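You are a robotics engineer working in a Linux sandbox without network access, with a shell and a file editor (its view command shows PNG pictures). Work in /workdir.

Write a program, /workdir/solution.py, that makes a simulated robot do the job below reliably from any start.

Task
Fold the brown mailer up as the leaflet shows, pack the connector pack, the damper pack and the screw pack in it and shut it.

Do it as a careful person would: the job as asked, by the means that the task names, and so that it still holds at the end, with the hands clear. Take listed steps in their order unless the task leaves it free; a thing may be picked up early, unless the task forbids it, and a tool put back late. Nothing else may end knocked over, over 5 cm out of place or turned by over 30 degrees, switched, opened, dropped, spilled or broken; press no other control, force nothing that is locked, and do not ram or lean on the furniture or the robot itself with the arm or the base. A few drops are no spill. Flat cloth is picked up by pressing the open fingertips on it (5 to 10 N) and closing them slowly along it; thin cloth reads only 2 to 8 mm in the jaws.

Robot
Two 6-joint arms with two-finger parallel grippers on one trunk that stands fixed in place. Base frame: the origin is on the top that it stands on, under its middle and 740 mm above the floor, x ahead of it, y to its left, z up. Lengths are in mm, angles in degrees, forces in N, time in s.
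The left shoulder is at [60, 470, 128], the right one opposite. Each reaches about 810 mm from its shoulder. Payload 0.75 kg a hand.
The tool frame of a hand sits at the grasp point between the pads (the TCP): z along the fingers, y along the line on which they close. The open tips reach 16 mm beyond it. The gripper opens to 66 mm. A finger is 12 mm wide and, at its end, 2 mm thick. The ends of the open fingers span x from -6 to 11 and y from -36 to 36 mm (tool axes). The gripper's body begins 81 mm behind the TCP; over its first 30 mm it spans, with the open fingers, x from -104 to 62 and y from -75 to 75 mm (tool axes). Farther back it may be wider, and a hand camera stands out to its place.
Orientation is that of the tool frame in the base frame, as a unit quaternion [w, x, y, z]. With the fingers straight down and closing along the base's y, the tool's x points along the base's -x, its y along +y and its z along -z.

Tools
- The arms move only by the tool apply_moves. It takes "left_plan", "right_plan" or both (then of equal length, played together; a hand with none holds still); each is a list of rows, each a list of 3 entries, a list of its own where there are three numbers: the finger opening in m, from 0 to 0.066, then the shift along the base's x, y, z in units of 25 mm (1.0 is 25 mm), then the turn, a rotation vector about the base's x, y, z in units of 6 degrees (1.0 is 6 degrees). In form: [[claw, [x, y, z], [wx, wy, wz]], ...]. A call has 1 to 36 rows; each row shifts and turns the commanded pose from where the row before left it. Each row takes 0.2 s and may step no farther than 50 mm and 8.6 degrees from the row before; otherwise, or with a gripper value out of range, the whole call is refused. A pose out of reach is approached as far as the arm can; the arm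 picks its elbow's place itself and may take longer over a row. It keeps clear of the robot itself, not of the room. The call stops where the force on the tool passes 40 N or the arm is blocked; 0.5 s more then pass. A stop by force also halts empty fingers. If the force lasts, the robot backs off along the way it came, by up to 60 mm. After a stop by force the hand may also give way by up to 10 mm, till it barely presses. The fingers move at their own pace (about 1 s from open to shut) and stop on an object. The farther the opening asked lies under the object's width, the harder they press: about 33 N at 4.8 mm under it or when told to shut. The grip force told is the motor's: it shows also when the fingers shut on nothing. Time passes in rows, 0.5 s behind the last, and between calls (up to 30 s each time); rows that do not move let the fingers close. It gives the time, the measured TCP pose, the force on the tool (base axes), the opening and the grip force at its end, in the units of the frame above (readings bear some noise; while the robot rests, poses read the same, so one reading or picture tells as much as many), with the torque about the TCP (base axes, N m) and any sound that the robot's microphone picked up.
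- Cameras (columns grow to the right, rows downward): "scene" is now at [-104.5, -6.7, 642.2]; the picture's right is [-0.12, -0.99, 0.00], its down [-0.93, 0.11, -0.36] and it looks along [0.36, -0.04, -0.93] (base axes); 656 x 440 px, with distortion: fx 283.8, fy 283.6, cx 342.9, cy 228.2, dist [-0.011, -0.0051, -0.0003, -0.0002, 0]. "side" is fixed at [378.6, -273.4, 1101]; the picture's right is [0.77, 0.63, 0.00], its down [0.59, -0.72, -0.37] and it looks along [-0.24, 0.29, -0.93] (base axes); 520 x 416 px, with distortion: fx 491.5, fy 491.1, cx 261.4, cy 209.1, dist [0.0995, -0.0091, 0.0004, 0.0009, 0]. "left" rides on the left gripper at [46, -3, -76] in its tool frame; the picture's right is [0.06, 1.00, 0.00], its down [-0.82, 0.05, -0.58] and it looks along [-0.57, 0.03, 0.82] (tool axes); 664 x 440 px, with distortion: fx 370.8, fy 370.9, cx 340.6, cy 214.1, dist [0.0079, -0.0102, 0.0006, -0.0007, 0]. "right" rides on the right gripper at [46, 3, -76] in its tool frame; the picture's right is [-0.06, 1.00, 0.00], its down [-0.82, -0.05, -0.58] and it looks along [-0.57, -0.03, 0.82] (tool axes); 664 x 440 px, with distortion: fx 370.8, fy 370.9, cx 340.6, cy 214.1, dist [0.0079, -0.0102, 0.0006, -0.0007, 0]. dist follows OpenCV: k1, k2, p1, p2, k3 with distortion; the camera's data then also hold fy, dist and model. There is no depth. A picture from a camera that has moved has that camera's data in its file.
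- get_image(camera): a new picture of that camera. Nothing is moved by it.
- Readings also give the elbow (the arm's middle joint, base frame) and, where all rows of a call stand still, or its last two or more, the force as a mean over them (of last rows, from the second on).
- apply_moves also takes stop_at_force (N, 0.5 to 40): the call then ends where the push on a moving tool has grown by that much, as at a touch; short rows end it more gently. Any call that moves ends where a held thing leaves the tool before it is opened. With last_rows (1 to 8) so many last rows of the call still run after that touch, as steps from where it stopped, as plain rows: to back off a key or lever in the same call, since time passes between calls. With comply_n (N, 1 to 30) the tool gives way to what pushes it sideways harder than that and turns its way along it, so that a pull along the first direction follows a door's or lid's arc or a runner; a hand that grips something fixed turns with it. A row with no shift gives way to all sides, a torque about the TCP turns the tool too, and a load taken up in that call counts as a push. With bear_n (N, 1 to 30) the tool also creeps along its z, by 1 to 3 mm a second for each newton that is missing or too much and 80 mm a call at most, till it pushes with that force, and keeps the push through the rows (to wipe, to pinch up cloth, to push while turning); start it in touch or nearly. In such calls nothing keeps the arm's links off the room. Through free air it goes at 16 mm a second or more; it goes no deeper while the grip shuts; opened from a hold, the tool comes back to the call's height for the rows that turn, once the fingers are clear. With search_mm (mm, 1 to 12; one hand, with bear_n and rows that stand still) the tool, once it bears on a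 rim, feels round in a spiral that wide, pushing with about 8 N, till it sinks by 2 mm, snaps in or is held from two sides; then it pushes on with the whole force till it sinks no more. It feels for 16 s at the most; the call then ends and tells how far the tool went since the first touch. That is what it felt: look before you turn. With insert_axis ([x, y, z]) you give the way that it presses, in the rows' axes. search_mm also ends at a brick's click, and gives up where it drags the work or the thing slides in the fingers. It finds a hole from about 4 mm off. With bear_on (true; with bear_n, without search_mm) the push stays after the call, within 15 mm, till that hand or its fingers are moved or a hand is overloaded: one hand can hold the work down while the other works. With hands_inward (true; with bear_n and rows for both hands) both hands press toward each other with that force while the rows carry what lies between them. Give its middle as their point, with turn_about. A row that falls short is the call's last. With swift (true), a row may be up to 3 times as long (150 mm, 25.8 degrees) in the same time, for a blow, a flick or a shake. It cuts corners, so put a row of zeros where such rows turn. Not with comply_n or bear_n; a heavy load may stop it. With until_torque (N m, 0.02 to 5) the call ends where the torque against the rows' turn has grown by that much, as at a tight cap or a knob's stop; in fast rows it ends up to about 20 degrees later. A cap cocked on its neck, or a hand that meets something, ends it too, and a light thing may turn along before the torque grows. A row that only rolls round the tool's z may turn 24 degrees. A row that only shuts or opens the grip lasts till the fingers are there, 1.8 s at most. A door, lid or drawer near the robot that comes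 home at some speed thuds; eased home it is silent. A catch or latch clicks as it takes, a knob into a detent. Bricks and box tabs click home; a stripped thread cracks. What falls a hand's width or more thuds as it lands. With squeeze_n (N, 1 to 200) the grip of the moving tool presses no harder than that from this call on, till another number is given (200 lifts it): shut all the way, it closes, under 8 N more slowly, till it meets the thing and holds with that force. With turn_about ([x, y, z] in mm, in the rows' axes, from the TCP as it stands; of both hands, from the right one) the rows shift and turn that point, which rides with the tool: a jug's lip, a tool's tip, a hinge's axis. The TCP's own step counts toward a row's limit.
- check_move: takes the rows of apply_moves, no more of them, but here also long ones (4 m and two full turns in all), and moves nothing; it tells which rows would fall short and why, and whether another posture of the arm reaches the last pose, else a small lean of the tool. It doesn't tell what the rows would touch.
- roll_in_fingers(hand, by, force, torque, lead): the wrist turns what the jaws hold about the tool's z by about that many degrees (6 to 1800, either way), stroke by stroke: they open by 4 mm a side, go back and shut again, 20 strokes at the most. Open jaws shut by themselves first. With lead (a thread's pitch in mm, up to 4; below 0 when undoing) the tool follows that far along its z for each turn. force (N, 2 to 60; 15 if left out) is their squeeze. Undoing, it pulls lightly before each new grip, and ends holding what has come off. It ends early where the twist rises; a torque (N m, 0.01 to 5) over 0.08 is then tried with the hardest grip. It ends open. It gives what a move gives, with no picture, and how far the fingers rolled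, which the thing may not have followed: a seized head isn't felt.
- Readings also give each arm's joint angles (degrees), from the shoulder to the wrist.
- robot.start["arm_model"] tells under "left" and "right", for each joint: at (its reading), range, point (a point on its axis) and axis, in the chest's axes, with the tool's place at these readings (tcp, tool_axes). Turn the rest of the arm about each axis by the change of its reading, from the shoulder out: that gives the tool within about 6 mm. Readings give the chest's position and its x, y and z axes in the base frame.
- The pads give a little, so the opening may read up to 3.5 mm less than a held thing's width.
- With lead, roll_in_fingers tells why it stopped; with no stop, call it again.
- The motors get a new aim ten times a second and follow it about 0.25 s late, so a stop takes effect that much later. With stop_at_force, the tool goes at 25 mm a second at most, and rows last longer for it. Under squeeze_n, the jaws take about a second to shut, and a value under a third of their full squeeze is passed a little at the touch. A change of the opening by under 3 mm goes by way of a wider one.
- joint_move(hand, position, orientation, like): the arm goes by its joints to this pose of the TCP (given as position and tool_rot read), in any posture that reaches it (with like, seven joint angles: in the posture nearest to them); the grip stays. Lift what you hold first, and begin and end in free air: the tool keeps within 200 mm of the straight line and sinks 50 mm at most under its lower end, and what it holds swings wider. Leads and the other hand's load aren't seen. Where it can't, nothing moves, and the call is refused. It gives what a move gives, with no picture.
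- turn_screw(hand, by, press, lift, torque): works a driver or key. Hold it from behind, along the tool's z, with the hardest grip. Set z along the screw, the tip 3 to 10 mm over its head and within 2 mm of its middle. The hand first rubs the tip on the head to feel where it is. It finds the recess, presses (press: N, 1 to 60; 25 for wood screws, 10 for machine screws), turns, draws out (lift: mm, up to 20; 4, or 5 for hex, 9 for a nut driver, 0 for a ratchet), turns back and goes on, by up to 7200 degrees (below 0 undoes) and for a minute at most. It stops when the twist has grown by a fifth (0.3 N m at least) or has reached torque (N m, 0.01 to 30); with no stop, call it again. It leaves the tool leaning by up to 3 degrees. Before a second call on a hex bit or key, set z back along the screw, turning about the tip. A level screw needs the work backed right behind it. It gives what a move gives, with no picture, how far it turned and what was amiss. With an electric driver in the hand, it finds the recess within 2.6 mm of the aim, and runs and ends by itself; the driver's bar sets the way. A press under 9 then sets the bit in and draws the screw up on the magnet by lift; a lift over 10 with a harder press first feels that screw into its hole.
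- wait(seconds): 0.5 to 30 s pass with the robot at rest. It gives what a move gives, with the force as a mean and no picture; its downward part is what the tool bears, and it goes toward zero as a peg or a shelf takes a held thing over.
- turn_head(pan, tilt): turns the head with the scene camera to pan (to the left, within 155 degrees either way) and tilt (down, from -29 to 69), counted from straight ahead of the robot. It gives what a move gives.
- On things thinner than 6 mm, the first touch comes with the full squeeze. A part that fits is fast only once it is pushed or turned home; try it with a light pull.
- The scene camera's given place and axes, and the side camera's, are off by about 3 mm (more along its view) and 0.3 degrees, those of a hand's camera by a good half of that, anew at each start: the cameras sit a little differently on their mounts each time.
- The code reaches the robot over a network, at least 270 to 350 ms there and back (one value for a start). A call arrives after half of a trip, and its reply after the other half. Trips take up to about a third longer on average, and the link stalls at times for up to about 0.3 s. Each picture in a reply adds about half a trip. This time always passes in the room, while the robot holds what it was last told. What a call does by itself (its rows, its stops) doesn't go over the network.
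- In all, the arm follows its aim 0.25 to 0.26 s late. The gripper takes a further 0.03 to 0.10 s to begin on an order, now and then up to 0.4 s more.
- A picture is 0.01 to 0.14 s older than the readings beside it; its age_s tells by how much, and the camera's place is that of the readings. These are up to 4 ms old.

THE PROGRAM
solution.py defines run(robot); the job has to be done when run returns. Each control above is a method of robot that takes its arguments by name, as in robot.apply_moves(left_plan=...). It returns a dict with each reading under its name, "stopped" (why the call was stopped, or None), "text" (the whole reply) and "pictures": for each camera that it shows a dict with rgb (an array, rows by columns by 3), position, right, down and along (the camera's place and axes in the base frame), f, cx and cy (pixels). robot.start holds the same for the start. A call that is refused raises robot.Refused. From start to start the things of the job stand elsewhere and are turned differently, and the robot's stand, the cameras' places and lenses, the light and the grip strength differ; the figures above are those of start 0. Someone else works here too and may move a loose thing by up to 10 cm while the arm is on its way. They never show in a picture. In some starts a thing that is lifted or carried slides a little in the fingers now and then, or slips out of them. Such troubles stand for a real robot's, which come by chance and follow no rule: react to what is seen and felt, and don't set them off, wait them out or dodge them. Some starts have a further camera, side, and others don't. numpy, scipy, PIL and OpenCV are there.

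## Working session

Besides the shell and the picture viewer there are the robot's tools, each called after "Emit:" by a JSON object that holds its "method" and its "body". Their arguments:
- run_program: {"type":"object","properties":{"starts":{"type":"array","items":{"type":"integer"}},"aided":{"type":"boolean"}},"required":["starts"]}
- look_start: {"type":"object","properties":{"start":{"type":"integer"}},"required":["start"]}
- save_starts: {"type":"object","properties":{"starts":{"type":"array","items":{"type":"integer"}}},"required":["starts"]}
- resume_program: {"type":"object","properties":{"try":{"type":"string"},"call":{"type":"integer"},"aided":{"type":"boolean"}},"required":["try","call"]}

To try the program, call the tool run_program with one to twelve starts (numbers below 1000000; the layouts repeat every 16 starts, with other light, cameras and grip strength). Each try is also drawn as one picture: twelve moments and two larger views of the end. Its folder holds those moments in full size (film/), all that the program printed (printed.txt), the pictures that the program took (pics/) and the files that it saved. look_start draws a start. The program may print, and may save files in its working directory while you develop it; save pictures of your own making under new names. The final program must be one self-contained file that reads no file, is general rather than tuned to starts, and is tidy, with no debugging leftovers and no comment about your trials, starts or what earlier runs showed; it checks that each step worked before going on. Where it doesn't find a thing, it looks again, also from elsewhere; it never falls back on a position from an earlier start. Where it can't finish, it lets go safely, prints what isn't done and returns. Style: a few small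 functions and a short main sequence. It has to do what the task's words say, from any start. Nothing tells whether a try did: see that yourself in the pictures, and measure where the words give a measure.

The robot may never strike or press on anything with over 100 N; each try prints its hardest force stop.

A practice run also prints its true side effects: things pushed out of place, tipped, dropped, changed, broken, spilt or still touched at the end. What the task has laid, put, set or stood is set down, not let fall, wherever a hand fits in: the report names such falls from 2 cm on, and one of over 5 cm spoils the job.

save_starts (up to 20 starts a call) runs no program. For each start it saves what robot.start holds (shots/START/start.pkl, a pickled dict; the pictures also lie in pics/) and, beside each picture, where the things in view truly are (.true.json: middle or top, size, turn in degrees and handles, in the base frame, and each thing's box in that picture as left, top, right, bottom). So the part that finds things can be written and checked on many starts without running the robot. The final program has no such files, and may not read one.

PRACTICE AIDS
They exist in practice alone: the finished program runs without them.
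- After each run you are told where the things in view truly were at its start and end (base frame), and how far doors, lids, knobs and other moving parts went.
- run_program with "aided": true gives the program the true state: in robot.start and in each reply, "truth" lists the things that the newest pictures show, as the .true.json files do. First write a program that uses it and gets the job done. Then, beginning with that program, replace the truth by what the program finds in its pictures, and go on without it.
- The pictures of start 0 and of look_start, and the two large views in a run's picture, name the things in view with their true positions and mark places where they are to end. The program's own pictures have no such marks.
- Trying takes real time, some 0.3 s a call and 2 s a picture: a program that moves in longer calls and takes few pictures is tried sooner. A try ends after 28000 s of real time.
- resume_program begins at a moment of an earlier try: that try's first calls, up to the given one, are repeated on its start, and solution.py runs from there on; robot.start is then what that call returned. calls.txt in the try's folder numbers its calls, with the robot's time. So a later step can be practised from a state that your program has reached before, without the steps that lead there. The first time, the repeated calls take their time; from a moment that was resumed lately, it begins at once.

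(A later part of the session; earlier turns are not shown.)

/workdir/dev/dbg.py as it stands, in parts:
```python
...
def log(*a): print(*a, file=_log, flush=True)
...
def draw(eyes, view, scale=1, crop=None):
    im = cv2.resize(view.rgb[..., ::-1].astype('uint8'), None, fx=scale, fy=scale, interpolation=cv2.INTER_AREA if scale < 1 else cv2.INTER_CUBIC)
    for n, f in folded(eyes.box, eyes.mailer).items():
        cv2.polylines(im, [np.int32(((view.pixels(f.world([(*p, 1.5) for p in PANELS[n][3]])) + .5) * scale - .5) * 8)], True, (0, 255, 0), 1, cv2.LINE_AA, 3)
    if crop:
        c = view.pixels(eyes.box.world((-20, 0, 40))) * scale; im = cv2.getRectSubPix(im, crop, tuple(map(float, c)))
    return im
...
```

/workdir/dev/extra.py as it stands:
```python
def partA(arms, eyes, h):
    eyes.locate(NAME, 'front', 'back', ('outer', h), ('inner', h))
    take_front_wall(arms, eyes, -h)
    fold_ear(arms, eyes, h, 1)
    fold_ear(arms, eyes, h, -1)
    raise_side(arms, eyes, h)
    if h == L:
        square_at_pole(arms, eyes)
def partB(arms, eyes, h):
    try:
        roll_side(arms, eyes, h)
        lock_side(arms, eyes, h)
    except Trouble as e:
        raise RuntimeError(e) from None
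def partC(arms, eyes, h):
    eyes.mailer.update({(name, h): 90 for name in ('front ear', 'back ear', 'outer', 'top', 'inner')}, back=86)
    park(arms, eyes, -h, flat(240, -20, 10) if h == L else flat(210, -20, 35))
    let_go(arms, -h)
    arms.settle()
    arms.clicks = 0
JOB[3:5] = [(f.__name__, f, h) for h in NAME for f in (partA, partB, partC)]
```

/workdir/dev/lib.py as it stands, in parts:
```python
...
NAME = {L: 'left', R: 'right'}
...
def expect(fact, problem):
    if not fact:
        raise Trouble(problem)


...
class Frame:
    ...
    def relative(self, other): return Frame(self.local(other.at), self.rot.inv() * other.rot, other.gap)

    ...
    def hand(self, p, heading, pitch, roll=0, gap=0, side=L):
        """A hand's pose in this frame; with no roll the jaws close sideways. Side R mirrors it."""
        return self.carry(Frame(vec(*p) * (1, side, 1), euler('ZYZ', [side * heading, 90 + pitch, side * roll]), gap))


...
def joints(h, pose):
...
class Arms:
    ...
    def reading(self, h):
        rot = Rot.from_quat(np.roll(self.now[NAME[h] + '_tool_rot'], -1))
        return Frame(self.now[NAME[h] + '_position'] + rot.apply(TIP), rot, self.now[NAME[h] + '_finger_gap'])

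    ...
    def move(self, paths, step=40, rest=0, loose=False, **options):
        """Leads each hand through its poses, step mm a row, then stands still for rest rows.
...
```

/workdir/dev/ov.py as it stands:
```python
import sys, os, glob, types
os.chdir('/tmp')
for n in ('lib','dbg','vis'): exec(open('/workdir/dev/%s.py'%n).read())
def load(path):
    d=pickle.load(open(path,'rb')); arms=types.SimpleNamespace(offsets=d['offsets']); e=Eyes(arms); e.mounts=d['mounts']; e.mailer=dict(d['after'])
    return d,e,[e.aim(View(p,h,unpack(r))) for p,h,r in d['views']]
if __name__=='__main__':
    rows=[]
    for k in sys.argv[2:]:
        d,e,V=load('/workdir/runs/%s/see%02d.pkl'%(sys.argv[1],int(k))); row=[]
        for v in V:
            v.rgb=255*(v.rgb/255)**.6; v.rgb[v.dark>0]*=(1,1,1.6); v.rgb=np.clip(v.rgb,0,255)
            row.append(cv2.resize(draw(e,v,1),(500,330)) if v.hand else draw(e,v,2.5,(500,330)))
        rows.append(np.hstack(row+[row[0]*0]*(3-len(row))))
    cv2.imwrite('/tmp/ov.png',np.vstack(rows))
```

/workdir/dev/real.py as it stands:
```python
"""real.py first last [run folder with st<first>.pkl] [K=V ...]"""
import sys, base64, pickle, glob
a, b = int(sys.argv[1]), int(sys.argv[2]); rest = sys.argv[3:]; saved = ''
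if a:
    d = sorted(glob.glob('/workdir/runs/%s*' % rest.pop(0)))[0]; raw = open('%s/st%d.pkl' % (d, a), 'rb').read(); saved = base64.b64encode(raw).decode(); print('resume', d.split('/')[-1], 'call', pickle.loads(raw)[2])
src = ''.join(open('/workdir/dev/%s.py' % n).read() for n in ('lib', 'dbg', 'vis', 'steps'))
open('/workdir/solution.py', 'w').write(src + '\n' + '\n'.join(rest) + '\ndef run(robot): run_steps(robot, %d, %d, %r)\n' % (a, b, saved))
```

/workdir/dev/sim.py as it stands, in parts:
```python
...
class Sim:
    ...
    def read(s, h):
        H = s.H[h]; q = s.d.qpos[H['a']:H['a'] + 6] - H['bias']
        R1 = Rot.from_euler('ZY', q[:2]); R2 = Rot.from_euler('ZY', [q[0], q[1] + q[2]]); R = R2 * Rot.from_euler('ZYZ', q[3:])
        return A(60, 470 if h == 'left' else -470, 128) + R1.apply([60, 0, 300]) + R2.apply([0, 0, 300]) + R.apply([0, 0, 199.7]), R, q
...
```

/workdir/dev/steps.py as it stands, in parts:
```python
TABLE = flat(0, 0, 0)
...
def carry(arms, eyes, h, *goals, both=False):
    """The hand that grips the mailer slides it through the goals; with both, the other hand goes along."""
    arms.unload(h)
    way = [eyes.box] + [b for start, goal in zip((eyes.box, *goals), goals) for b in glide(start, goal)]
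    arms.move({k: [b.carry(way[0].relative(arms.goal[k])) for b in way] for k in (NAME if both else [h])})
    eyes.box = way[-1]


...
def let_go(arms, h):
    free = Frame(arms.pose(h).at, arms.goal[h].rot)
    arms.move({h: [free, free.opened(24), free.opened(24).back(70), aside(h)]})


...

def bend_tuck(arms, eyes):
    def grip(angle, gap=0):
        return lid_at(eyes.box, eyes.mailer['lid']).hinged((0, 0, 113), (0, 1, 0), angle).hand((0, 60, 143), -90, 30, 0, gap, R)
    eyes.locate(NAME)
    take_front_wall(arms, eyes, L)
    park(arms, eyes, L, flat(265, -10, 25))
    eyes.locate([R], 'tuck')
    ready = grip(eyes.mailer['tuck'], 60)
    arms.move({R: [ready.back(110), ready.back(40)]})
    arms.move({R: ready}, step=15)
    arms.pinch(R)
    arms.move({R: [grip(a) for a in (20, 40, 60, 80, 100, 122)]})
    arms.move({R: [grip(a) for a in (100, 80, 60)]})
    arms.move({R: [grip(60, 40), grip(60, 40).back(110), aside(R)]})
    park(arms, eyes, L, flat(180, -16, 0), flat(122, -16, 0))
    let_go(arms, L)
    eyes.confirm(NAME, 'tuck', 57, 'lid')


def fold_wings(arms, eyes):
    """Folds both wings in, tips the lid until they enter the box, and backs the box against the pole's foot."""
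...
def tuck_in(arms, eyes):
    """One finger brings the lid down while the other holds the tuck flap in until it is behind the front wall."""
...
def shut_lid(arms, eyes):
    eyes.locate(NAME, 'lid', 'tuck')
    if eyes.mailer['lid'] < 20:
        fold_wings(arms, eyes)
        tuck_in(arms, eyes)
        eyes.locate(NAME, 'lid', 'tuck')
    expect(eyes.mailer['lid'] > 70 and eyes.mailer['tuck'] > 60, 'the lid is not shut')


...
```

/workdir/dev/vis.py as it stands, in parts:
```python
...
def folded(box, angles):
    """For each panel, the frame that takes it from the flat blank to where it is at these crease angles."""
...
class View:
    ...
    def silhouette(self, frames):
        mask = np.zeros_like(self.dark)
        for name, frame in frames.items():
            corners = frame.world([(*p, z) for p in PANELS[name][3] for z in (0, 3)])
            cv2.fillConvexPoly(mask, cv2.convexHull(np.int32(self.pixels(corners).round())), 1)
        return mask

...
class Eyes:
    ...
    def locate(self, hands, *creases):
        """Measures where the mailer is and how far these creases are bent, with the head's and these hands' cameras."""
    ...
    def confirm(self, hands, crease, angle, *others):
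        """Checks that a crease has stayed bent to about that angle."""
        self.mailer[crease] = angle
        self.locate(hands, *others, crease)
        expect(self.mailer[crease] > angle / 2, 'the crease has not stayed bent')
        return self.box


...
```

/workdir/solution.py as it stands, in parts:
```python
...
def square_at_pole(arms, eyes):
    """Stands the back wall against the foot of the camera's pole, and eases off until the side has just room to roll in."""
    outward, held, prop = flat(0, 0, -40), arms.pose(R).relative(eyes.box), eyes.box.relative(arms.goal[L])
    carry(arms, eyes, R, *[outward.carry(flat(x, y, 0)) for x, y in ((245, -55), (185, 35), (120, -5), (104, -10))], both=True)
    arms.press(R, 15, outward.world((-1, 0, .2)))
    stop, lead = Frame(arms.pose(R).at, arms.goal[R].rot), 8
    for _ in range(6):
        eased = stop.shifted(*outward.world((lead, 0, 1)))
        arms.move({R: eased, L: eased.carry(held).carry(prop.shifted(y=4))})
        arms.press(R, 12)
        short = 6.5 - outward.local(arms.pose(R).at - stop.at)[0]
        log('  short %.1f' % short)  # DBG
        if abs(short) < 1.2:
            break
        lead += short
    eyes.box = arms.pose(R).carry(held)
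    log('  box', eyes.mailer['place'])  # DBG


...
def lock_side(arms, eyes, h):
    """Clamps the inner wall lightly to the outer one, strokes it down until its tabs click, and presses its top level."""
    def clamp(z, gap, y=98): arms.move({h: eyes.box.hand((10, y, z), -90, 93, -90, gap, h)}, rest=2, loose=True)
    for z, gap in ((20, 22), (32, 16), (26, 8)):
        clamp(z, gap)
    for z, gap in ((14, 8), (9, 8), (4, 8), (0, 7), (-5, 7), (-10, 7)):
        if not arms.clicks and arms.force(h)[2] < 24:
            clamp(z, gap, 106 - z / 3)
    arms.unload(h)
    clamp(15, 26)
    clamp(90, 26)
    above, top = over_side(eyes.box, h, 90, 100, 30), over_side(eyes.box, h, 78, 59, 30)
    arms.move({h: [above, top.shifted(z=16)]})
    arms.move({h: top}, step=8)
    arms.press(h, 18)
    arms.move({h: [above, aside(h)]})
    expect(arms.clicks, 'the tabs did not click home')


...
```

View /tmp/ov.png

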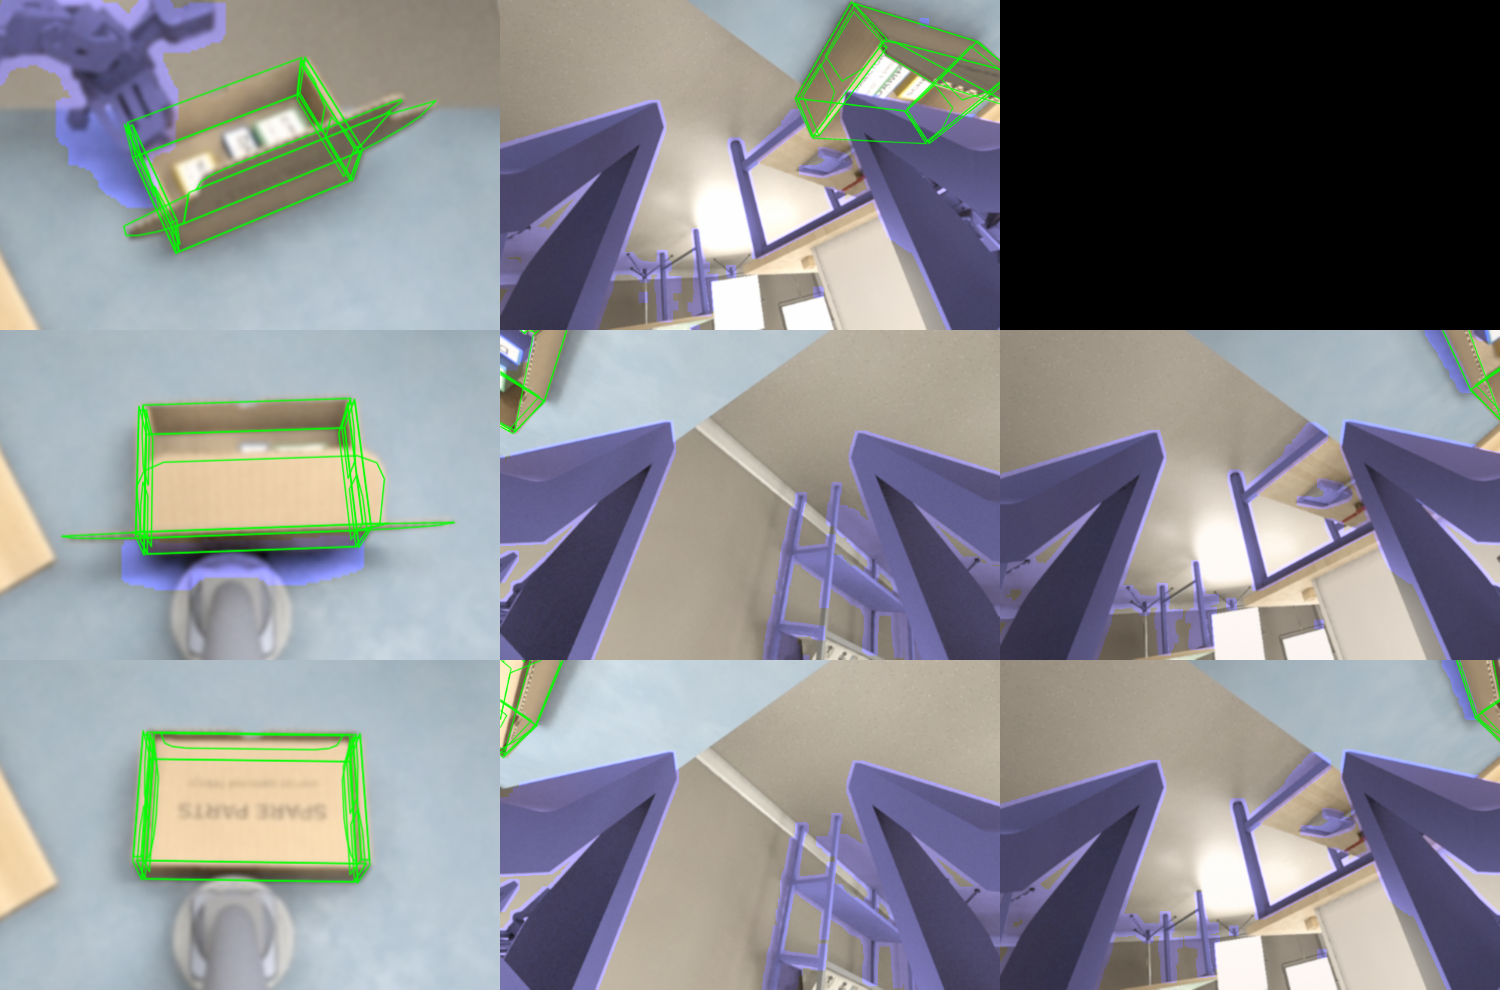

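```bash
cd /workdir/dev; cat > peek2.py <<'E'
import sys; args=sys.argv[1:]; sys.argv=sys.argv[:1]
exec(open('/workdir/dev/ov.py').read().split("if __name")[0]); exec(open('/workdir/dev/steps.py').read())
rows=[]
for expr in args:
  row=[]
  for k,i,ch in ((29,1,{}),(29,2,{}),(30,1,{}),(30,2,dict(lid=86,tuck=46))):
    d,e,V=load('/workdir/runs/067_start60/see%02d.pkl'%k); v=V[i]; h=v.hand; box=e.box; c='tuck'; e.mailer.update(ch)
    pose=eval(expr); v.camera=pose.carry(v.reading.relative(v.told))
    fr=folded(box,e.mailer); a=v.silhouette({c:fr[c]}); b=v.silhouette({k:f for k,f in fr.items() if k!=c})
    v.rgb=np.dstack([a*255,b*120,V[1].dark*200]); row.append(cv2.resize(draw(e,v),(300,200)))
    if k==29: print(joints(h,pose),v.camera.at)
  rows.append(np.hstack(row))
cv2.imwrite('/tmp/ov.png',np.vstack(rows))
E
python peek2.py "TABLE.hand((190,220,240),-105,72,0,66,h)" "TABLE.hand((200,220,230),-112,55,0,66,h)" "TABLE.hand((190,220,200),-90,35,90,66,h)" "TABLE.hand((180,200,230),-110,45,0,66,h)"
```

```text
[-52.3 -22.7 109.1 -14.4  82.6  53.2] [204.5 286.8 315.2]
[ 52.3 -22.7 109.1  14.4  82.6 -53.2] [ 206.  -287.9  314.3]
[-36.8 -24.2 117.5 -34.4  78.9  79.7] [229.6 302.2 282. ]
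[ 36.8 -24.2 117.5  34.4  78.9 -79.7] [ 231.2 -302.8  280.7]
[-30.2 -39.6 143.8 -57.3  57.3 174.6] [231.7 297.8 250.4]
[  30.2  -39.6  143.8   57.3   57.3 -174.6] [ 233.3 -296.8  251.2]
[-37.1 -27.1 124.2 -45.   72.9  82.9] [209.4 290.4 266. ]
[ 37.1 -27.1 124.2  45.   72.9 -82.9] [ 210.8 -290.8  264.6]
```

View /tmp/ov.png

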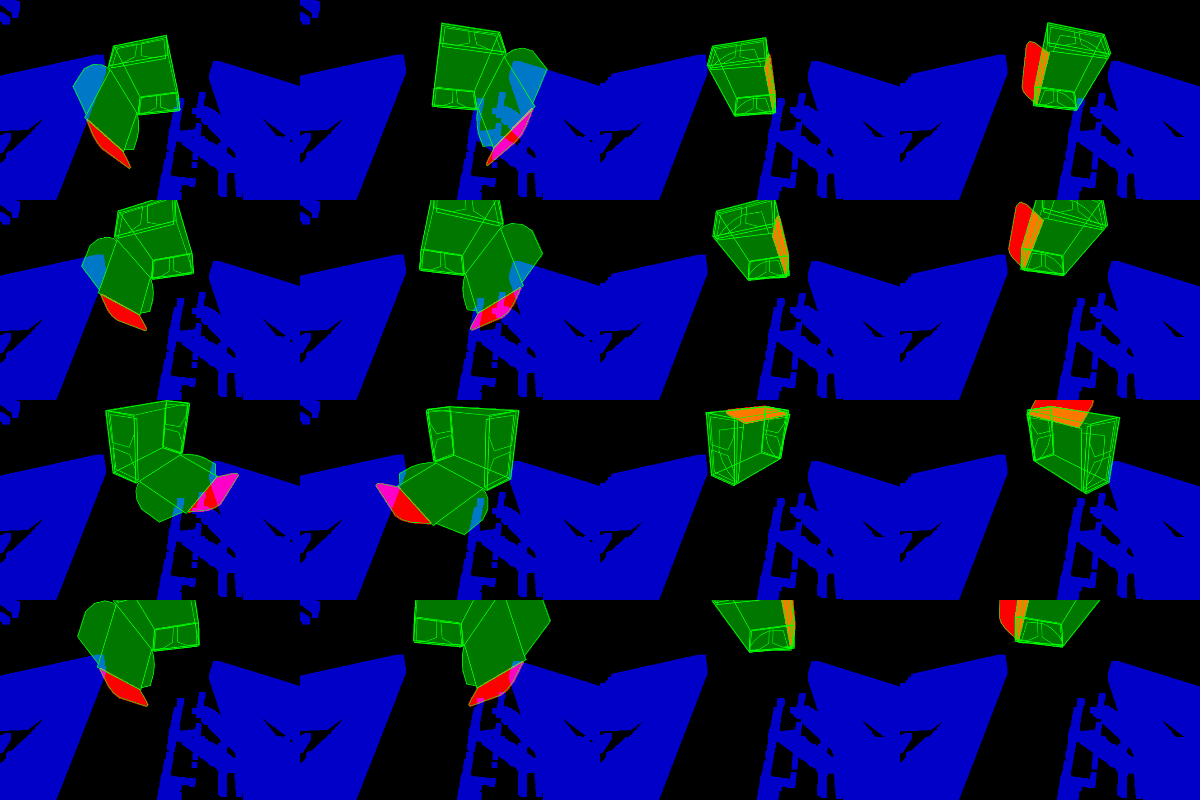

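```bash
cd /workdir/dev; python - <<'E'
s=open('steps.py').read()
s=s.replace('''def bend_tuck(arms, eyes):''','''def watch(arms):
    """Turns both hands' cameras on the mailer where it stands at the pole."""
    arms.move({h: TABLE.hand((195, 215, 230), -113, 58, 0, 66, h) for h in NAME}, rest=1)


def bend_tuck(arms, eyes):''')
s=s.replace('''    let_go(arms, L)
    eyes.confirm(NAME, 'tuck', 57, 'lid')''','''    let_go(arms, L)
    watch(arms)
    eyes.confirm(NAME, 'tuck', 57, 'lid')''')
s=s.replace('''    eyes.locate(NAME, 'lid', 'tuck')
    if eyes.mailer['lid'] < 20:
        fold_wings(arms, eyes)
        tuck_in(arms, eyes)
        eyes.locate(NAME, 'lid', 'tuck')
    expect(eyes.mailer['lid'] > 70 and eyes.mailer['tuck'] > 60, 'the lid is not shut')''','''    def measure(*creases):
        watch(arms)
        eyes.locate(NAME, *creases)
        return min(eyes.mailer[c] for c in creases)
    if measure('lid') < 20:
        fold_wings(arms, eyes)
        tuck_in(arms, eyes)
    expect(measure('lid', 'tuck', ('wing', L), ('wing', R)) > 70, 'the lid is not shut')''')
open('steps.py','w').write(s)
E
python real.py 8 9 067_start60 "SNAP=None"
```

```text
resume 067_start60 call 272
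```

Emit:
{"method": "resume_program", "body": {"try": "067_start60", "call": 272, "aided": true}}

```text
start 60: the program ran to its end; ended at 602 s after 57 calls; force stops 0; side effects: none; picture: runs/069_start60/film.png
truly, at the start (base frame, mm): brown mailer middle [174.0, -61.0, 2.0], turned 67.0 degrees; connector pack middle [119.0, 284.0, 28.0], turned 121.0 degrees; brown mailer inside top [170.0, -60.0, 3.0], turned 67.0 degrees; damper pack middle [186.0, 326.0, 23.0], turned 126.0 degrees; screw pack middle [53.0, 242.0, 22.0], turned 116.0 degrees; brown mailer left front ear middle [207.0, -208.0, 2.0], turned to -0.0 degrees (shut 90.0, open 0.0); parts board middle [117.0, 282.0, 6.0], turned 122.0 degrees; brown mailer right inner wall middle [253.0, 122.0, 2.0], turned to 0.0 degrees (shut 90.0, open 0.0); brown mailer left inner wall middle [94.0, -244.0, 2.0], turned to 0.0 degrees (shut 90.0, open 0.0); brown mailer left wall top middle [108.0, -213.0, 2.0], turned to 0.0 degrees (shut 90.0, open 0.0); brown mailer right wall top middle [239.0, 90.0, 2.0], turned to 0.0 degrees (shut 90.0, open 0.0); brown mailer front wall middle [256.0, -97.0, 2.0], turned to 0.0 degrees (shut 90.0, open 0.0); brown mailer left outer wall middle [122.0, -181.0, 2.0], turned to -0.0 degrees (shut 90.0, open 0.0)
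truly, at the end (base frame, mm): brown mailer middle [115.0, -17.0, 2.0], turned 90.0 degrees; connector pack middle [110.0, -66.0, 19.0], turned 180.0 degrees; brown mailer inside top [111.0, -17.0, 3.0], turned 90.0 degrees; damper pack middle [107.0, -21.0, 14.0], turned 178.0 degrees; screw pack middle [109.0, 32.0, 13.0], turned 178.0 degrees; brown mailer left wall top middle [114.0, -112.0, 64.0], turned to 93.0 degrees (shut 90.0, open 0.0); brown mailer right wall top middle [116.0, 78.0, 64.0], turned to 91.5 degrees (shut 90.0, open 0.0); brown mailer left front ear middle [149.0, -112.0, 33.0], turned to 89.5 degrees (shut 90.0, open 0.0); brown mailer left outer wall middle [114.0, -116.0, 33.0], turned to 89.6 degrees (shut 90.0, open 0.0); brown mailer left lid wing middle [110.0, -104.0, 39.0], turned to 89.0 degrees (shut 90.0, open 0.0); brown mailer left inner wall middle [114.0, -108.0, 33.0], turned to 86.4 degrees (shut 90.0, open 0.0); brown mailer right front ear middle [150.0, 78.0, 33.0], turned to 89.5 degrees (shut 90.0, open 0.0); parts board middle [117.0, 282.0, 6.0], turned 122.0 degrees; brown mailer right outer wall middle [116.0, 81.0, 33.0], turned to 89.5 degrees (shut 90.0, open 0.0); brown mailer right lid wing middle [112.0, 70.0, 39.0], turned to 89.0 degrees (shut 90.0, open 0.0); brown mailer right inner wall middle [116.0, 74.0, 33.0], turned to 87.9 degrees (shut 90.0, open 0.0)
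truly, parts that move: brown mailer left front ear turns from 90 (shut) to 0 (open) degrees: -0 at the start, -1.3 to 162.1 on the way, 89.5 at the end; brown mailer right inner wall turns from 90 (shut) to 0 (open) degrees: 0 at the start, 0 to 104.6 on the way, 87.9 at the end; brown mailer left inner wall turns from 90 (shut) to 0 (open) degrees: 0 at the start, 0 to 107.6 on the way, 86.4 at the end; brown mailer left wall top turns from 90 (shut) to 0 (open) degrees: 0 at the start, 0 to 99.1 on the way, 93 at the end; brown mailer right wall top turns from 90 (shut) to 0 (open) degrees: 0 at the start, 0 to 98.9 on the way, 91.5 at the end; brown mailer front wall turns from 90 (shut) to 0 (open) degrees: 0 at the start, 0 to 97.5 on the way, 87 at the end; brown mailer left outer wall turns from 90 (shut) to 0 (open) degrees: -0 at the start, -0.1 to 90.4 on the way, 89.6 at the end; brown mailer right outer wall turns from 90 (shut) to 0 (open) degrees: -0 at the start, -0.7 to 90.5 on the way, 89.5 at the end
```

```bash
cd /workdir/dev; grep -E 'see|==|!!|short|RETRY' ../runs/069_start60/log.txt | cut -c1-170 | head -50; python ov.py 069_start60 2 4
```

```text
== 8 bend the tuck flap call 272 Lbe=90 Lfe=90 Liw=88 Low=90 Lwt=92 Rbe=90 Rfe=90 Riw=86 Row=90 Rwt=93 bw=88 fw=87 lid=-12 box=211,-16,2/37/0
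  see 0 [212.8 -15.5  37.2] err [1.8 0.5 0.2] q 0.93 0.00 0.74
  see 1 [264.8 -11.5  24.6] err [ 2.8  0.5 -0.4] tf -6(0) q 0.92 0.84
  see 2 [123.8 -15.5   0.9] err [ 1.8  0.5 -0.1] lid -11(-11) tf 61(59) q 0.89 0.87 0.74
== 9 shut the lid call 299 Lbe=90 Lfe=90 Liw=88 Low=90 Lwt=92 Rbe=90 Rfe=90 Riw=86 Row=90 Rwt=93 bw=88 fw=87 lid=-11 tf=59 box=122,-16,2/1/0
  see 3 [123.8 -15.5   0.8] err [ 1.8  0.5 -0.2] lid -11(-11) q 0.89 0.85 0.70
   !! joints {1: array([-75.1, -28.5, 136.8,  -4.7,  27.2,  20.6])}
  see 4 [116.8 -16.7  -0.5] err [ 1.8  0.3 -0.5] lid 83(94) tf 98(85) Llw 81(89) Rlw 97(89) q 0.94 0.88 0.65
== end call 329 Lbe=90 Lfe=90 Liw=88 Llw=89 Low=90 Lwt=92 Rbe=90 Rfe=90 Riw=86 Rlw=89 Row=90 Rwt=93 bw=88 fw=87 lid=94 tf=85 box=115,-17,2/0/0
```

View /tmp/ov.png

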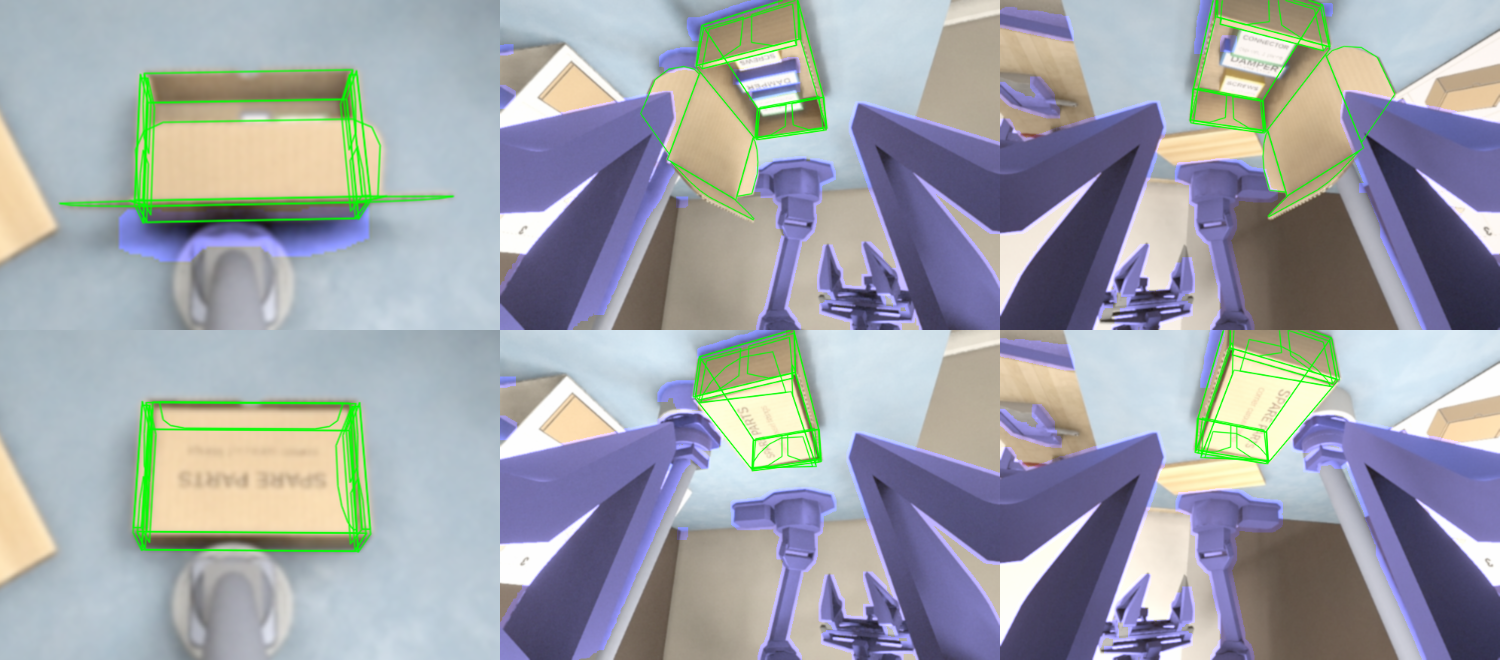

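```bash
cd /workdir/dev; python neg.py 069_start60/see03.pkl 069_start60/see04.pkl; grep -B3 -A22 -m1 'short' ../runs/067_start64/log.txt | cut -c1-170; echo; grep -B3 -A12 -m1 'short' ../runs/067_start65/log.txt | cut -c1-170;  echo; grep -B3 -A12 -m1 'short' ../runs/067_start53/log.txt | cut -c1-170
```

```text
069_start60/see03.pkl 82(-11)g-0.02 89(59)g-0.08 q0.85
069_start60/see04.pkl 83(94)g0.05 98(85)g0.00 q0.94
227 r(54 -56 32) e(17 1 -5) r3 F(14 -6 -1) g2 | box=79,-74,2/-43/0
228 r(57 -57 33) e(1 -1 0) r1 F(-2 2 -1) g2 l(6 92 109) e(1 -1 2) r0 F(-3 2 0) g0 | Lwt=5 bw=87 fw=88 box=81,-78,3/-41/1
229 r(57 -55 32) e(1 -1 4) r0 F(3 -7 16) g2 | Liw=4 box=81,-79,2/-41/1
  short -2.6
230 r(57 -56 34) e(3 -1 1) r0 F(1 -1 -3) g2 l(4 93 106) e(1 0 -1) r0 F(4 -1 0) g0 | box=80,-78,3/-41/1
231 r(57 -55 32) e(2 0 4) r0 F(5 -8 19) g2 | bw=89 box=80,-77,2/-41/0
  short -0.5
  box [ 75.6 -77.3 -40.2]
237 l(12 84 20) e(5 1 8) r1 F(2 0 4) g30 | Liw=56 Lwt=99 box=80,-76,2/-41/0 tabL(65.6 6.0)
   !! stopped in row 3 (left hand): the held thing left the tool; the commanded pose is now the measured one
238 l(9 90 21) e(1 -4 1) r1 F(2 -2 0) g22 | Liw=86 Lwt=81 bw=91 box=80,-75,2/-40/1 tabL(76.8 4.9)
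239 l(8 91 19) e(0 -3 -1) r1 F(5 -6 0) g23 | Liw=83 Lwt=84 box=80,-75,2/-40/0 tabL(77.0 4.5)
   !! stopped in row 3 (left hand): the held thing left the tool; the commanded pose is now the measured one
241 l(7 92 23) e(-1 0 -9) r0 F(2 -1 1) g19 | Liw=103 Lwt=71 box=81,-74,2/-40/0 tabL(85.5 4.3)
242 l(6 93 27) e(-2 1 -5) r1 F(0 0 -2) g16 | 
243 l(7 95 27) e(-1 3 1) r0 F(-1 1 10) g9 | Liw=111 Lwt=69 tabL(91.8 4.1)
245 l(8 95 24) e(-1 0 10) r1 F(-2 2 15) g9 | 
246 l(8 95 21) e(0 -2 12) r1 F(-2 -1 15) g9 | 
248 l(9 95 16) e(1 -4 12) r2 F(0 0 14) g9 | 
249 l(9 94 13) e(1 -5 13) r2 F(0 -1 15) g9 | 
251 l(10 95 9) e(1 -7 14) r2 F(2 -3 14) g9 | 
252 l(10 95 4) e(1 -9 14) r2 F(2 -3 15) g9 | 
253 l(9 95 4) e(-1 -8 -1) r1 F(8 -9 -2) g9 | box=80,-73,2/-40/0 tabL(92.0 4.1)
255 l(6 90 14) e(-2 0 -1) r0 F(-4 1 -1) g26 | Liw=98 box=82,-73,3/-40/1 tabL(77.8 6.2)
257 l(7 90 85) e(-1 0 -5) r1 F(0 0 -1) g26 | Lbe=87 Lfe=86 Liw=65 Low=51 Lwt=52 lid=-14 box=82,-73,2/-40/1
260 l(4 72 75) e(-4 1 0) r0 F(1 -1 1) g0 | 

228 r(56 -60 34) e(19 3 -3) r3 F(17 -9 11) g2 | 
230 r(57 -62 34) e(2 0 -1) r0 F(-1 2 -1) g2 l(10 91 107) e(1 2 0) r0 F(-4 2 0) g0 | bw=84 fw=89 box=86,-76,2/-40/0
231 r(57 -62 33) e(1 1 4) r1 F(3 -8 20) g2 | Lwt=4 box=86,-75,2/-40/0
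  short -2.1
232 r(59 -60 34) e(3 1 0) r1 F(1 0 -3) g2 l(9 91 107) e(3 2 0) r0 F(3 -1 2) g0 | box=85,-76,2/-41/0
233 r(57 -62 33) e(1 1 4) r1 F(4 -7 17) g2 | bw=86 box=85,-74,2/-40/0
  short -0.5
  box [ 79.5 -78.4 -40.2]
239 l(12 79 18) e(4 -1 6) r1 F(1 -1 3) g32 | Liw=55 Lwt=99 tabL(63.9 6.8)
   !! stopped in row 3 (left hand): the held thing left the tool; the commanded pose is now the measured one
241 l(11 84 20) e(1 -6 0) r1 F(1 -2 -1) g33 | Liw=72 Lwt=87 bw=89 box=85,-72,2/-40/0 tabL(68.8 7.0)
   !! stopped in row 1 (left hand): the held thing left the tool; the commanded pose is now the measured one
242 l(10 84 20) e(1 -5 0) r1 F(0 0 1) g23 | Liw=80 Lwt=85 box=86,-72,2/-40/0 tabL(75.1 4.9)
244 l(9 85 19) e(-1 -4 -1) r0 F(7 -7 0) g22 |  tabL(76.1 4.5)
   !! stopped in row 3 (left hand): the held thing left the tool; the commanded pose is now the measured one
246 l(9 88 24) e(-1 0 -8) r1 F(0 -1 0) g19 | Liw=104 Lwt=71 box=85,-71,3/-40/1 tabL(86.0 4.3)

212 r(49 -66 31) e(17 1 -6) r3 F(15 -9 7) g2 | box=82,-70,2/-42/0
214 r(51 -65 31) e(1 1 0) r0 F(-1 1 2) g2 l(0 87 105) e(1 3 -1) r1 F(2 0 -1) g0 | Lwt=4 fw=88 box=86,-74,3/-41/1
215 r(50 -64 31) e(0 2 3) r1 F(4 -8 18) g2 | box=86,-74,2/-41/1
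  short -1.9
216 r(51 -65 32) e(2 1 0) r0 F(2 -1 1) g2 l(-1 88 104) e(2 3 -2) r1 F(3 0 -1) g0 | box=85,-74,2/-41/0
217 r(50 -65 30) e(0 2 3) r1 F(5 -8 17) g2 | box=85,-72,2/-41/0
  short 0.2
  box [ 70.9 -73.8 -40.4]
222 l(3 75 16) e(2 -1 4) r1 F(1 -2 2) g32 | Liw=54 Lwt=99 bw=89 box=85,-71,2/-41/0 tabL(63.6 7.1)
   !! stopped in row 3 (left hand): the held thing left the tool; the commanded pose is now the measured one
224 l(2 82 20) e(0 -4 0) r1 F(1 -1 1) g22 | Liw=86 Lwt=80 bw=91 box=85,-70,2/-40/0 tabL(76.4 5.2)
225 l(0 84 21) e(-2 -2 1) r0 F(-2 0 0) g22 |  tabL(77.6 4.7)
   !! stopped in row 3 (left hand): the held thing left the tool; the commanded pose is now the measured one
226 l(0 83 25) e(-2 -2 -7) r1 F(1 -3 0) g19 | Liw=94 Lwt=74 box=86,-69,3/-40/1 tabL(79.2 5.1)
   !! stopped in row 1 (left hand): the held thing left the tool; the commanded pose is now the measured one
228 l(0 86 25) e(0 1 -7) r1 F(0 0 0) g16 | Liw=107 Lwt=70 bw=89 box=86,-70,2/-41/0 tabL(88.3 4.2)
```

```bash
cd /workdir/dev; cat > lk.py <<'E'
import re,glob,sys
for d in sorted(sum([glob.glob('/workdir/runs/%s*'%a) for a in sys.argv[2:]],[])):
    S={};out=[];tab={};on=False;hand=sys.argv[1]
    for l in open(d+'/log.txt'):
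        S.update({k:int(v) for k,v in re.findall(r'(\w+)=(-?\d+)(?: |$)',l.rstrip())})
        for c,y,z in re.findall(r'tab(.)\((\S+) (\S+)\)',l): tab[c]=y
        if 'click, click' in l or 'heard: click' in l: on=True
        m=re.match(r'\d+ (%s)\((\S+) (-?[89]\d|-?10\d) (-?\d+)\) e\((\S+) (\S+) (\S+)\) r\d+ F\((\S+) (\S+) (\S+)\) g([6-9]|1[0-2]) \|'%hand,l)
        if m:
            c=m[1].upper(); out.append('%sz%s F%s,%s g%s t%s w%d b%d'%('*' if on else '',m[4],m[9],m[10],m[11],tab.get(c),S[c+'wt'],S['bw']))
        if re.match(r'\d',l): on=False
    print(d[-11:-8],d[-2:],' | '.join(out)[:200])
E
python lk.py l 059 067; python lk.py r 067
```

```text
059 48 *z25 F-1,2 g9 t91.9 w81 b90
059 49 z27 F1,2 g9 t91.8 w73 b89 | *z19 F0,7 g9 t91.8 w80 b89
059 50 z27 F3,7 g9 t91.8 w69 b89 | *z25 F4,19 g9 t91.9 w80 b89
059 51 *z23 F-1,5 g9 t91.8 w80 b90
059 52 z28 F3,12 g10 t90.0 w69 b89 | *z23 F3,15 g9 t91.9 w80 b89
059 53 z25 F0,10 g8 t91.8 w64 b83 | z25 F5,22 g8 t91.8 w64 b83 | z23 F4,25 g8 t91.8 w64 b83 | z28 F-1,10 g8 t91.9 w59 b86 | z25 F3,16 g8 t91.8 w61 b86 | z22 F1,17 g8 t91.8 w61 b86 | z19 F0,17 g8 t91.9 w61 b8
059 54 z24 F0,3 g9 t91.9 w70 b91 | *z22 F1,18 g9 t91.9 w80 b91
059 55 z22 F-2,4 g10 t90.5 w69 b89 | *z15 F-2,7 g9 t91.9 w81 b89
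059 56 z27 F-1,6 g9 t91.9 w73 b88 | *z18 F-3,7 g9 t91.9 w81 b88
059 57 *z25 F0,7 g9 t91.8 w80 b89
059 58 *z24 F2,4 g9 t91.8 w81 b88
059 59 z25 F1,8 g9 t91.8 w73 b89 | *z24 F4,20 g9 t91.8 w80 b89
067 47 z24 F2,8 g9 t91.8 w73 b89 | *z20 F0,14 g9 t91.8 w80 b89 | z24 F2,0 g9 t91.8 w80 b89
067 51 *z25 F1,6 g9 t91.9 w79 b88 | z25 F1,6 g9 t91.9 w79 b88
067 53 z26 F3,8 g9 t91.8 w73 b89 | *z22 F2,14 g9 t91.9 w80 b89 | z25 F1,-7 g9 t92.0 w80 b89
067 60 z24 F3,2 g9 t91.8 w76 b89 | *z17 F-1,9 g9 t91.8 w80 b89 | z18 F0,1 g9 t91.9 w80 b89
067 61 
067 62 z29 F0,12 g9 t91.8 w70 b89 | *z26 F3,19 g9 t91.8 w80 b89 | z29 F-1,-5 g9 t91.8 w80 b89
067 63 *z26 F-1,8 g9 t91.8 w80 b88 | z26 F-2,4 g9 t91.8 w80 b88
067 64 z27 F1,10 g9 t91.8 w69 b91 | z24 F2,15 g9 t91.8 w69 b91 | z21 F-1,15 g9 t91.8 w69 b91 | z16 F0,14 g9 t91.8 w69 b91 | z13 F-1,15 g9 t91.8 w69 b91 | z9 F-3,14 g9 t91.8 w69 b91 | z4 F-3,15 g9 t91.8 w69 b
067 65 z26 F2,11 g9 t91.8 w69 b89 | *z25 F4,20 g9 t91.8 w80 b89 | z26 F1,-6 g9 t91.8 w80 b89
067 66 z25 F-1,6 g9 t91.9 w70 b88 | *z24 F3,18 g9 t91.8 w80 b88 | z26 F-1,-6 g9 t92.0 w80 b88
067 68 z23 F-2,6 g10 t89.7 w69 b90 | z21 F0,12 g10 t90.2 w69 b90 | *z15 F-2,10 g9 t91.9 w81 b90 | z17 F-2,-6 g9 t91.8 w81 b90
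067 70 z26 F3,6 g9 t91.9 w71 b90 | *z20 F2,13 g9 t91.8 w80 b90 | z21 F-1,-7 g9 t91.9 w80 b90
067 47 z24 F1,4 g9 t91.8 w74 b88 | *z20 F1,9 g9 t91.8 w80 b88 | z20 F2,-3 g9 t91.8 w80 b88
067 51 z26 F2,4 g11 t88.2 w69 b87 | z20 F1,13 g10 t90.5 w69 b87 | *z14 F4,11 g9 t91.9 w80 b87 | z15 F4,-1 g9 t91.8 w80 b87
067 53 z27 F1,7 g9 t91.9 w70 b89 | *z22 F0,15 g9 t91.8 w80 b89 | z24 F4,-4 g9 t91.8 w80 b89
067 60 z24 F1,2 g9 t91.9 w73 b89 | *z19 F0,15 g9 t91.9 w80 b89 | z20 F2,-3 g9 t91.9 w80 b89
067 61 
067 62 z24 F1,1 g9 t91.9 w71 b89 | *z18 F2,10 g9 t91.8 w80 b89 | z18 F3,-2 g9 t91.8 w80 b89
067 63 z26 F-1,11 g9 t91.9 w71 b88 | *z23 F-1,16 g9 t91.8 w80 b88 | z23 F1,-4 g9 t91.8 w80 b88
067 64 *z27 F-1,12 g9 t91.9 w80 b91 | z27 F1,0 g9 t91.9 w80 b91
067 65 
067 66 z25 F3,2 g10 t90.2 w69 b89 | z20 F1,14 g10 t90.3 w69 b89 | *z15 F3,11 g9 t91.8 w81 b89 | z15 F4,0 g9 t91.8 w81 b89
067 68 *z27 F0,14 g9 t91.8 w79 b89 | z27 F2,0 g9 t91.8 w79 b89
067 70 z26 F-1,9 g9 t91.9 w71 b89 | *z17 F2,8 g10 t91.8 w80 b89 | z17 F3,-3 g9 t91.8 w80 b89
```

```bash
cd /workdir/dev; sed -i 's/back=86)/back=88, lid=-12)/' extra.py; python real.py 3 4 067_start64 "SNAP=None" "$(cat extra.py)"; sed -i 's/short = 6.5 -/short = 6 -/' ../solution.py
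```

```text
resume 067_start64 call 79
```

Emit:
{"method": "resume_program", "body": {"try": "067_start64", "call": 79, "aided": true}}

```text
start 64: the program ran to its end; ended at 276 s after 72 calls; force stops 0; side effects: spares box front is still touched; spares box back is still touched; picture: runs/070_start64/film.png
truly, at the start (base frame, mm): brown mailer middle [172.0, -87.0, 2.0], turned 66.0 degrees; connector pack middle [107.0, 291.0, 28.0], turned 103.0 degrees; brown mailer inside top [169.0, -85.0, 3.0], turned 66.0 degrees; damper pack middle [183.0, 309.0, 23.0], turned 108.0 degrees; screw pack middle [30.0, 272.0, 22.0], turned 98.0 degrees; parts board middle [104.0, 290.0, 6.0], turned 104.0 degrees; brown mailer left front ear middle [204.0, -234.0, 2.0], turned to -0.0 degrees (shut 90.0, open 0.0); brown mailer right inner wall middle [254.0, 95.0, 2.0], turned to 0.0 degrees (shut 90.0, open 0.0); brown mailer right wall top middle [240.0, 64.0, 2.0], turned to 0.0 degrees (shut 90.0, open 0.0); brown mailer left inner wall middle [91.0, -268.0, 2.0], turned to 0.0 degrees (shut 90.0, open 0.0); brown mailer right outer wall middle [226.0, 32.0, 2.0], turned to -0.0 degrees (shut 90.0, open 0.0); brown mailer left wall top middle [105.0, -237.0, 2.0], turned to 0.0 degrees (shut 90.0, open 0.0); brown mailer right back ear middle [141.0, 60.0, 2.0], turned to 0.0 degrees (shut 90.0, open 0.0); brown mailer front wall middle [255.0, -124.0, 2.0], turned to 0.0 degrees (shut 90.0, open 0.0); brown mailer left outer wall middle [119.0, -205.0, 2.0], turned to -0.0 degrees (shut 90.0, open 0.0); brown mailer right front ear middle [303.0, -13.0, 2.0], turned to -0.0 degrees (shut 90.0, open 0.0)
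truly, at the end (base frame, mm): brown mailer middle [79.0, -76.0, 2.0], turned 49.0 degrees; connector pack middle [107.0, 291.0, 28.0], turned 103.0 degrees; brown mailer inside top [76.0, -73.0, 3.0], turned 49.0 degrees; damper pack middle [183.0, 309.0, 23.0], turned 108.0 degrees; screw pack middle [30.0, 272.0, 22.0], turned 98.0 degrees; brown mailer front wall middle [125.0, -116.0, 33.0], turned to 87.4 degrees (shut 90.0, open 0.0); brown mailer left front ear middle [45.0, -207.0, 32.0], turned to -0.6 degrees (shut 90.0, open 0.0); brown mailer left outer wall middle [-6.0, -174.0, 2.0], turned to 0.7 degrees (shut 90.0, open 0.0); brown mailer left wall top middle [-29.0, -200.0, 2.0], turned to -0.0 degrees (shut 90.0, open 0.0); brown mailer back wall middle [35.0, -38.0, 33.0], turned to 91.2 degrees (shut 90.0, open 0.0); brown mailer left back ear middle [-45.0, -128.0, 32.0], turned to -0.9 degrees (shut 90.0, open 0.0); brown mailer right front ear middle [168.0, -27.0, 33.0], turned to 89.5 degrees (shut 90.0, open 0.0); brown mailer left lid wing middle [-46.0, -113.0, 121.0], turned to 0.7 degrees (shut 90.0, open 0.0); brown mailer lid middle [27.0, -30.0, 121.0], turned to -13.5 degrees (shut 90.0, open 0.0); brown mailer left inner wall middle [-52.0, -226.0, 3.0], turned to -0.0 degrees (shut 90.0, open 0.0); brown mailer right inner wall middle [140.0, -7.0, 33.0], turned to 86.8 degrees (shut 90.0, open 0.0)
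truly, parts that move: brown mailer left front ear turns from 90 (shut) to 0 (open) degrees: -0 at the start, -0.6 to 0.1 on the way, -0.6 at the end; brown mailer right inner wall turns from 90 (shut) to 0 (open) degrees: 0 at the start, 0 to 109.3 on the way, 86.8 at the end; brown mailer right wall top turns from 90 (shut) to 0 (open) degrees: 0 at the start, 0 to 99 on the way, 93.3 at the end; brown mailer left inner wall turns from 90 (shut) to 0 (open) degrees: 0 at the start, 0 to 0 on the way, -0 at the end; brown mailer right outer wall turns from 90 (shut) to 0 (open) degrees: -0 at the start, -0.4 to 90.5 on the way, 90.5 at the end; brown mailer left wall top turns from 90 (shut) to 0 (open) degrees: 0 at the start, 0 to 0 on the way, -0 at the end; brown mailer right back ear turns from 90 (shut) to 0 (open) degrees: 0 at the start, -3 to 143.1 on the way, 90.1 at the end; brown mailer front wall turns from 90 (shut) to 0 (open) degrees: 0 at the start, 0 to 97 on the way, 87.4 at the end
```

```bash
cd /workdir/dev; grep -A42 'see 5' ../runs/070_start64/log.txt | cut -c1-150
```

```text
  see 5 [280.5 -57.8 -24.5] err [ 0.5 -0.8 -0.5] bw 60(60) lid -15(-14) q 0.93 0.75
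220 l(27 202 -5) e(0 -1 -3) r1 F(3 0 -3) g0 | Liw=2 Low=5 Lwt=2
223 l(13 93 104) e(2 3 -2) r1 F(0 1 -2) g0 | Lbe=89 Lfe=90 Liw=5 Low=90 Lwt=6 bw=59
224 r(59 -55 34) e(-1 1 0) r0 F(0 0 -2) g2 | box=279,-60,2/-25/0
229 l(2 96 105) e(3 4 -2) r1 F(4 -1 -1) g0 r(57 -55 33) e(4 2 -1) r1 F(3 -2 0) g2 | Lwt=4 bw=88 box=79,-80,2/-42/0
230 r(57 -56 33) e(6 1 -2) r1 F(5 -5 0) g2 | lid=-12 box=77,-78,2/-42/0
232 r(56 -56 33) e(8 1 -3) r1 F(7 -4 1) g2 | fw=89 box=76,-78,2/-42/0
232 r(55 -56 33) e(11 1 -3) r2 F(9 -6 1) g2 | bw=92
234 r(55 -56 33) e(12 2 -4) r2 F(11 -6 4) g2 | fw=91 box=76,-77,2/-42/0
235 r(55 -56 33) e(14 2 -5) r2 F(11 -4 1) g2 | Llw=-2
236 r(54 -57 33) e(15 1 -5) r3 F(13 -6 5) g2 | 
237 r(54 -57 33) e(17 2 -5) r3 F(16 -11 8) g2 | 
238 r(57 -56 33) e(0 1 0) r1 F(0 0 1) g2 l(4 92 108) e(0 1 3) r0 F(-3 0 1) g0 | bw=87 fw=88 box=80,-80,2/-42/0
239 r(57 -56 33) e(0 2 3) r1 F(5 -9 22) g2 | box=79,-80,2/-41/0
  short -2.1
240 r(56 -56 33) e(3 0 0) r0 F(2 0 -2) g2 l(5 94 106) e(2 1 0) r0 F(3 0 -1) g0 | box=79,-81,2/-41/0
242 r(56 -56 33) e(2 1 4) r0 F(5 -7 20) g2 | box=79,-80,2/-41/0
  short -1.5
243 r(56 -56 35) e(3 0 1) r1 F(1 0 -2) g2 l(5 94 106) e(3 1 0) r1 F(4 0 -1) g0 | box=78,-81,3/-41/1
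244 r(56 -56 33) e(2 1 4) r0 F(6 -11 25) g2 | bw=90 box=78,-79,2/-41/0
  short -0.1
  box [ 73.1 -78.9 -40.3]
== 4 partB call 133 Lbe=90 Lfe=90 Liw=4 Llw=-2 Low=90 Lwt=5 bw=90 fw=89 lid=-13 box=78,-79,2/-41/0
250 l(8 83 17) e(2 0 5) r1 F(1 -2 2) g32 | Liw=56 Lwt=99 box=78,-78,2/-41/0 tabL(64.8 6.4)
   !! stopped in row 3 (left hand): the held thing left the tool; the commanded pose is now the measured one
251 l(8 90 20) e(0 -4 0) r1 F(2 -2 1) g22 | Liw=88 Lwt=79 box=77,-77,2/-40/0 tabL(77.1 5.1)
252 l(7 92 21) e(-1 -2 1) r0 F(0 -2 0) g22 |  tabL(79.0 4.5)
   !! stopped in row 3 (left hand): the held thing left the tool; the commanded pose is now the measured one
254 l(4 90 25) e(-2 -2 -7) r1 F(1 -1 0) g19 | Liw=93 Lwt=76 box=79,-76,2/-41/0 tabL(79.1 5.0)
   !! stopped in row 1 (left hand): the held thing left the tool; the commanded pose is now the measured one
255 l(4 91 28) e(-3 -1 -4) r0 F(-1 0 0) g17 | Liw=91 Lwt=78 tabL(80.0 4.5)
   !! stopped in row 1 (left hand): the held thing left the tool; the commanded pose is now the measured one
257 l(5 94 29) e(-1 2 -3) r1 F(0 0 0) g16 | Liw=109 Lwt=70 fw=87 tabL(90.5 4.1)
258 l(6 93 30) e(0 1 -2) r0 F(2 -1 -1) g16 |  tabL(90.4 4.1)
259 l(8 95 29) e(2 3 3) r1 F(0 3 8) g9 |  tabL(91.9 3.9)
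   !! heard: click, click
261 l(8 95 27) e(2 -1 13) r1 F(-2 2 18) g9 | Liw=100 Lwt=80 tabL(91.8 2.8)
262 l(6 95 29) e(0 0 1) r1 F(3 -2 -6) g9 | box=79,-76,3/-41/1 tabL(91.8 2.9)
264 l(6 93 14) e(-1 1 -1) r1 F(-2 1 0) g27 | box=79,-76,2/-41/0 tabL(90.7 2.9)
265 l(3 93 84) e(-3 1 -6) r1 F(0 0 -2) g27 | 
268 l(5 73 74) e(-2 1 -1) r1 F(1 1 2) g0 | 
270 l(6 72 65) e(-1 0 6) r0 F(-5 6 11) g0 | Liw=97 Lwt=82 tabL(90.7 2.5)
271 l(6 71 64) e(-1 -1 8) r0 F(-6 5 13) g0 | Liw=92 Lwt=88 tabL(91.8 1.9)
```

```bash
cd /workdir/dev; python real.py 4 4 070_start64 "SNAP=None" "$(cat extra.py)"; python - <<'E'
s=open('/workdir/solution.py').read()
s=s.replace("((20, 22), (32, 16), (26, 8))","((20, 22), (32, 16), (26, 4))").replace("((14, 8), (9, 8), (4, 8), (0, 7), (-5, 7), (-10, 7))","((14, 4), (9, 4), (4, 4), (0, 4), (-5, 4), (-10, 4))")
open('/workdir/solution.py','w').write(s)
E
```

```text
resume 070_start64 call 133
```

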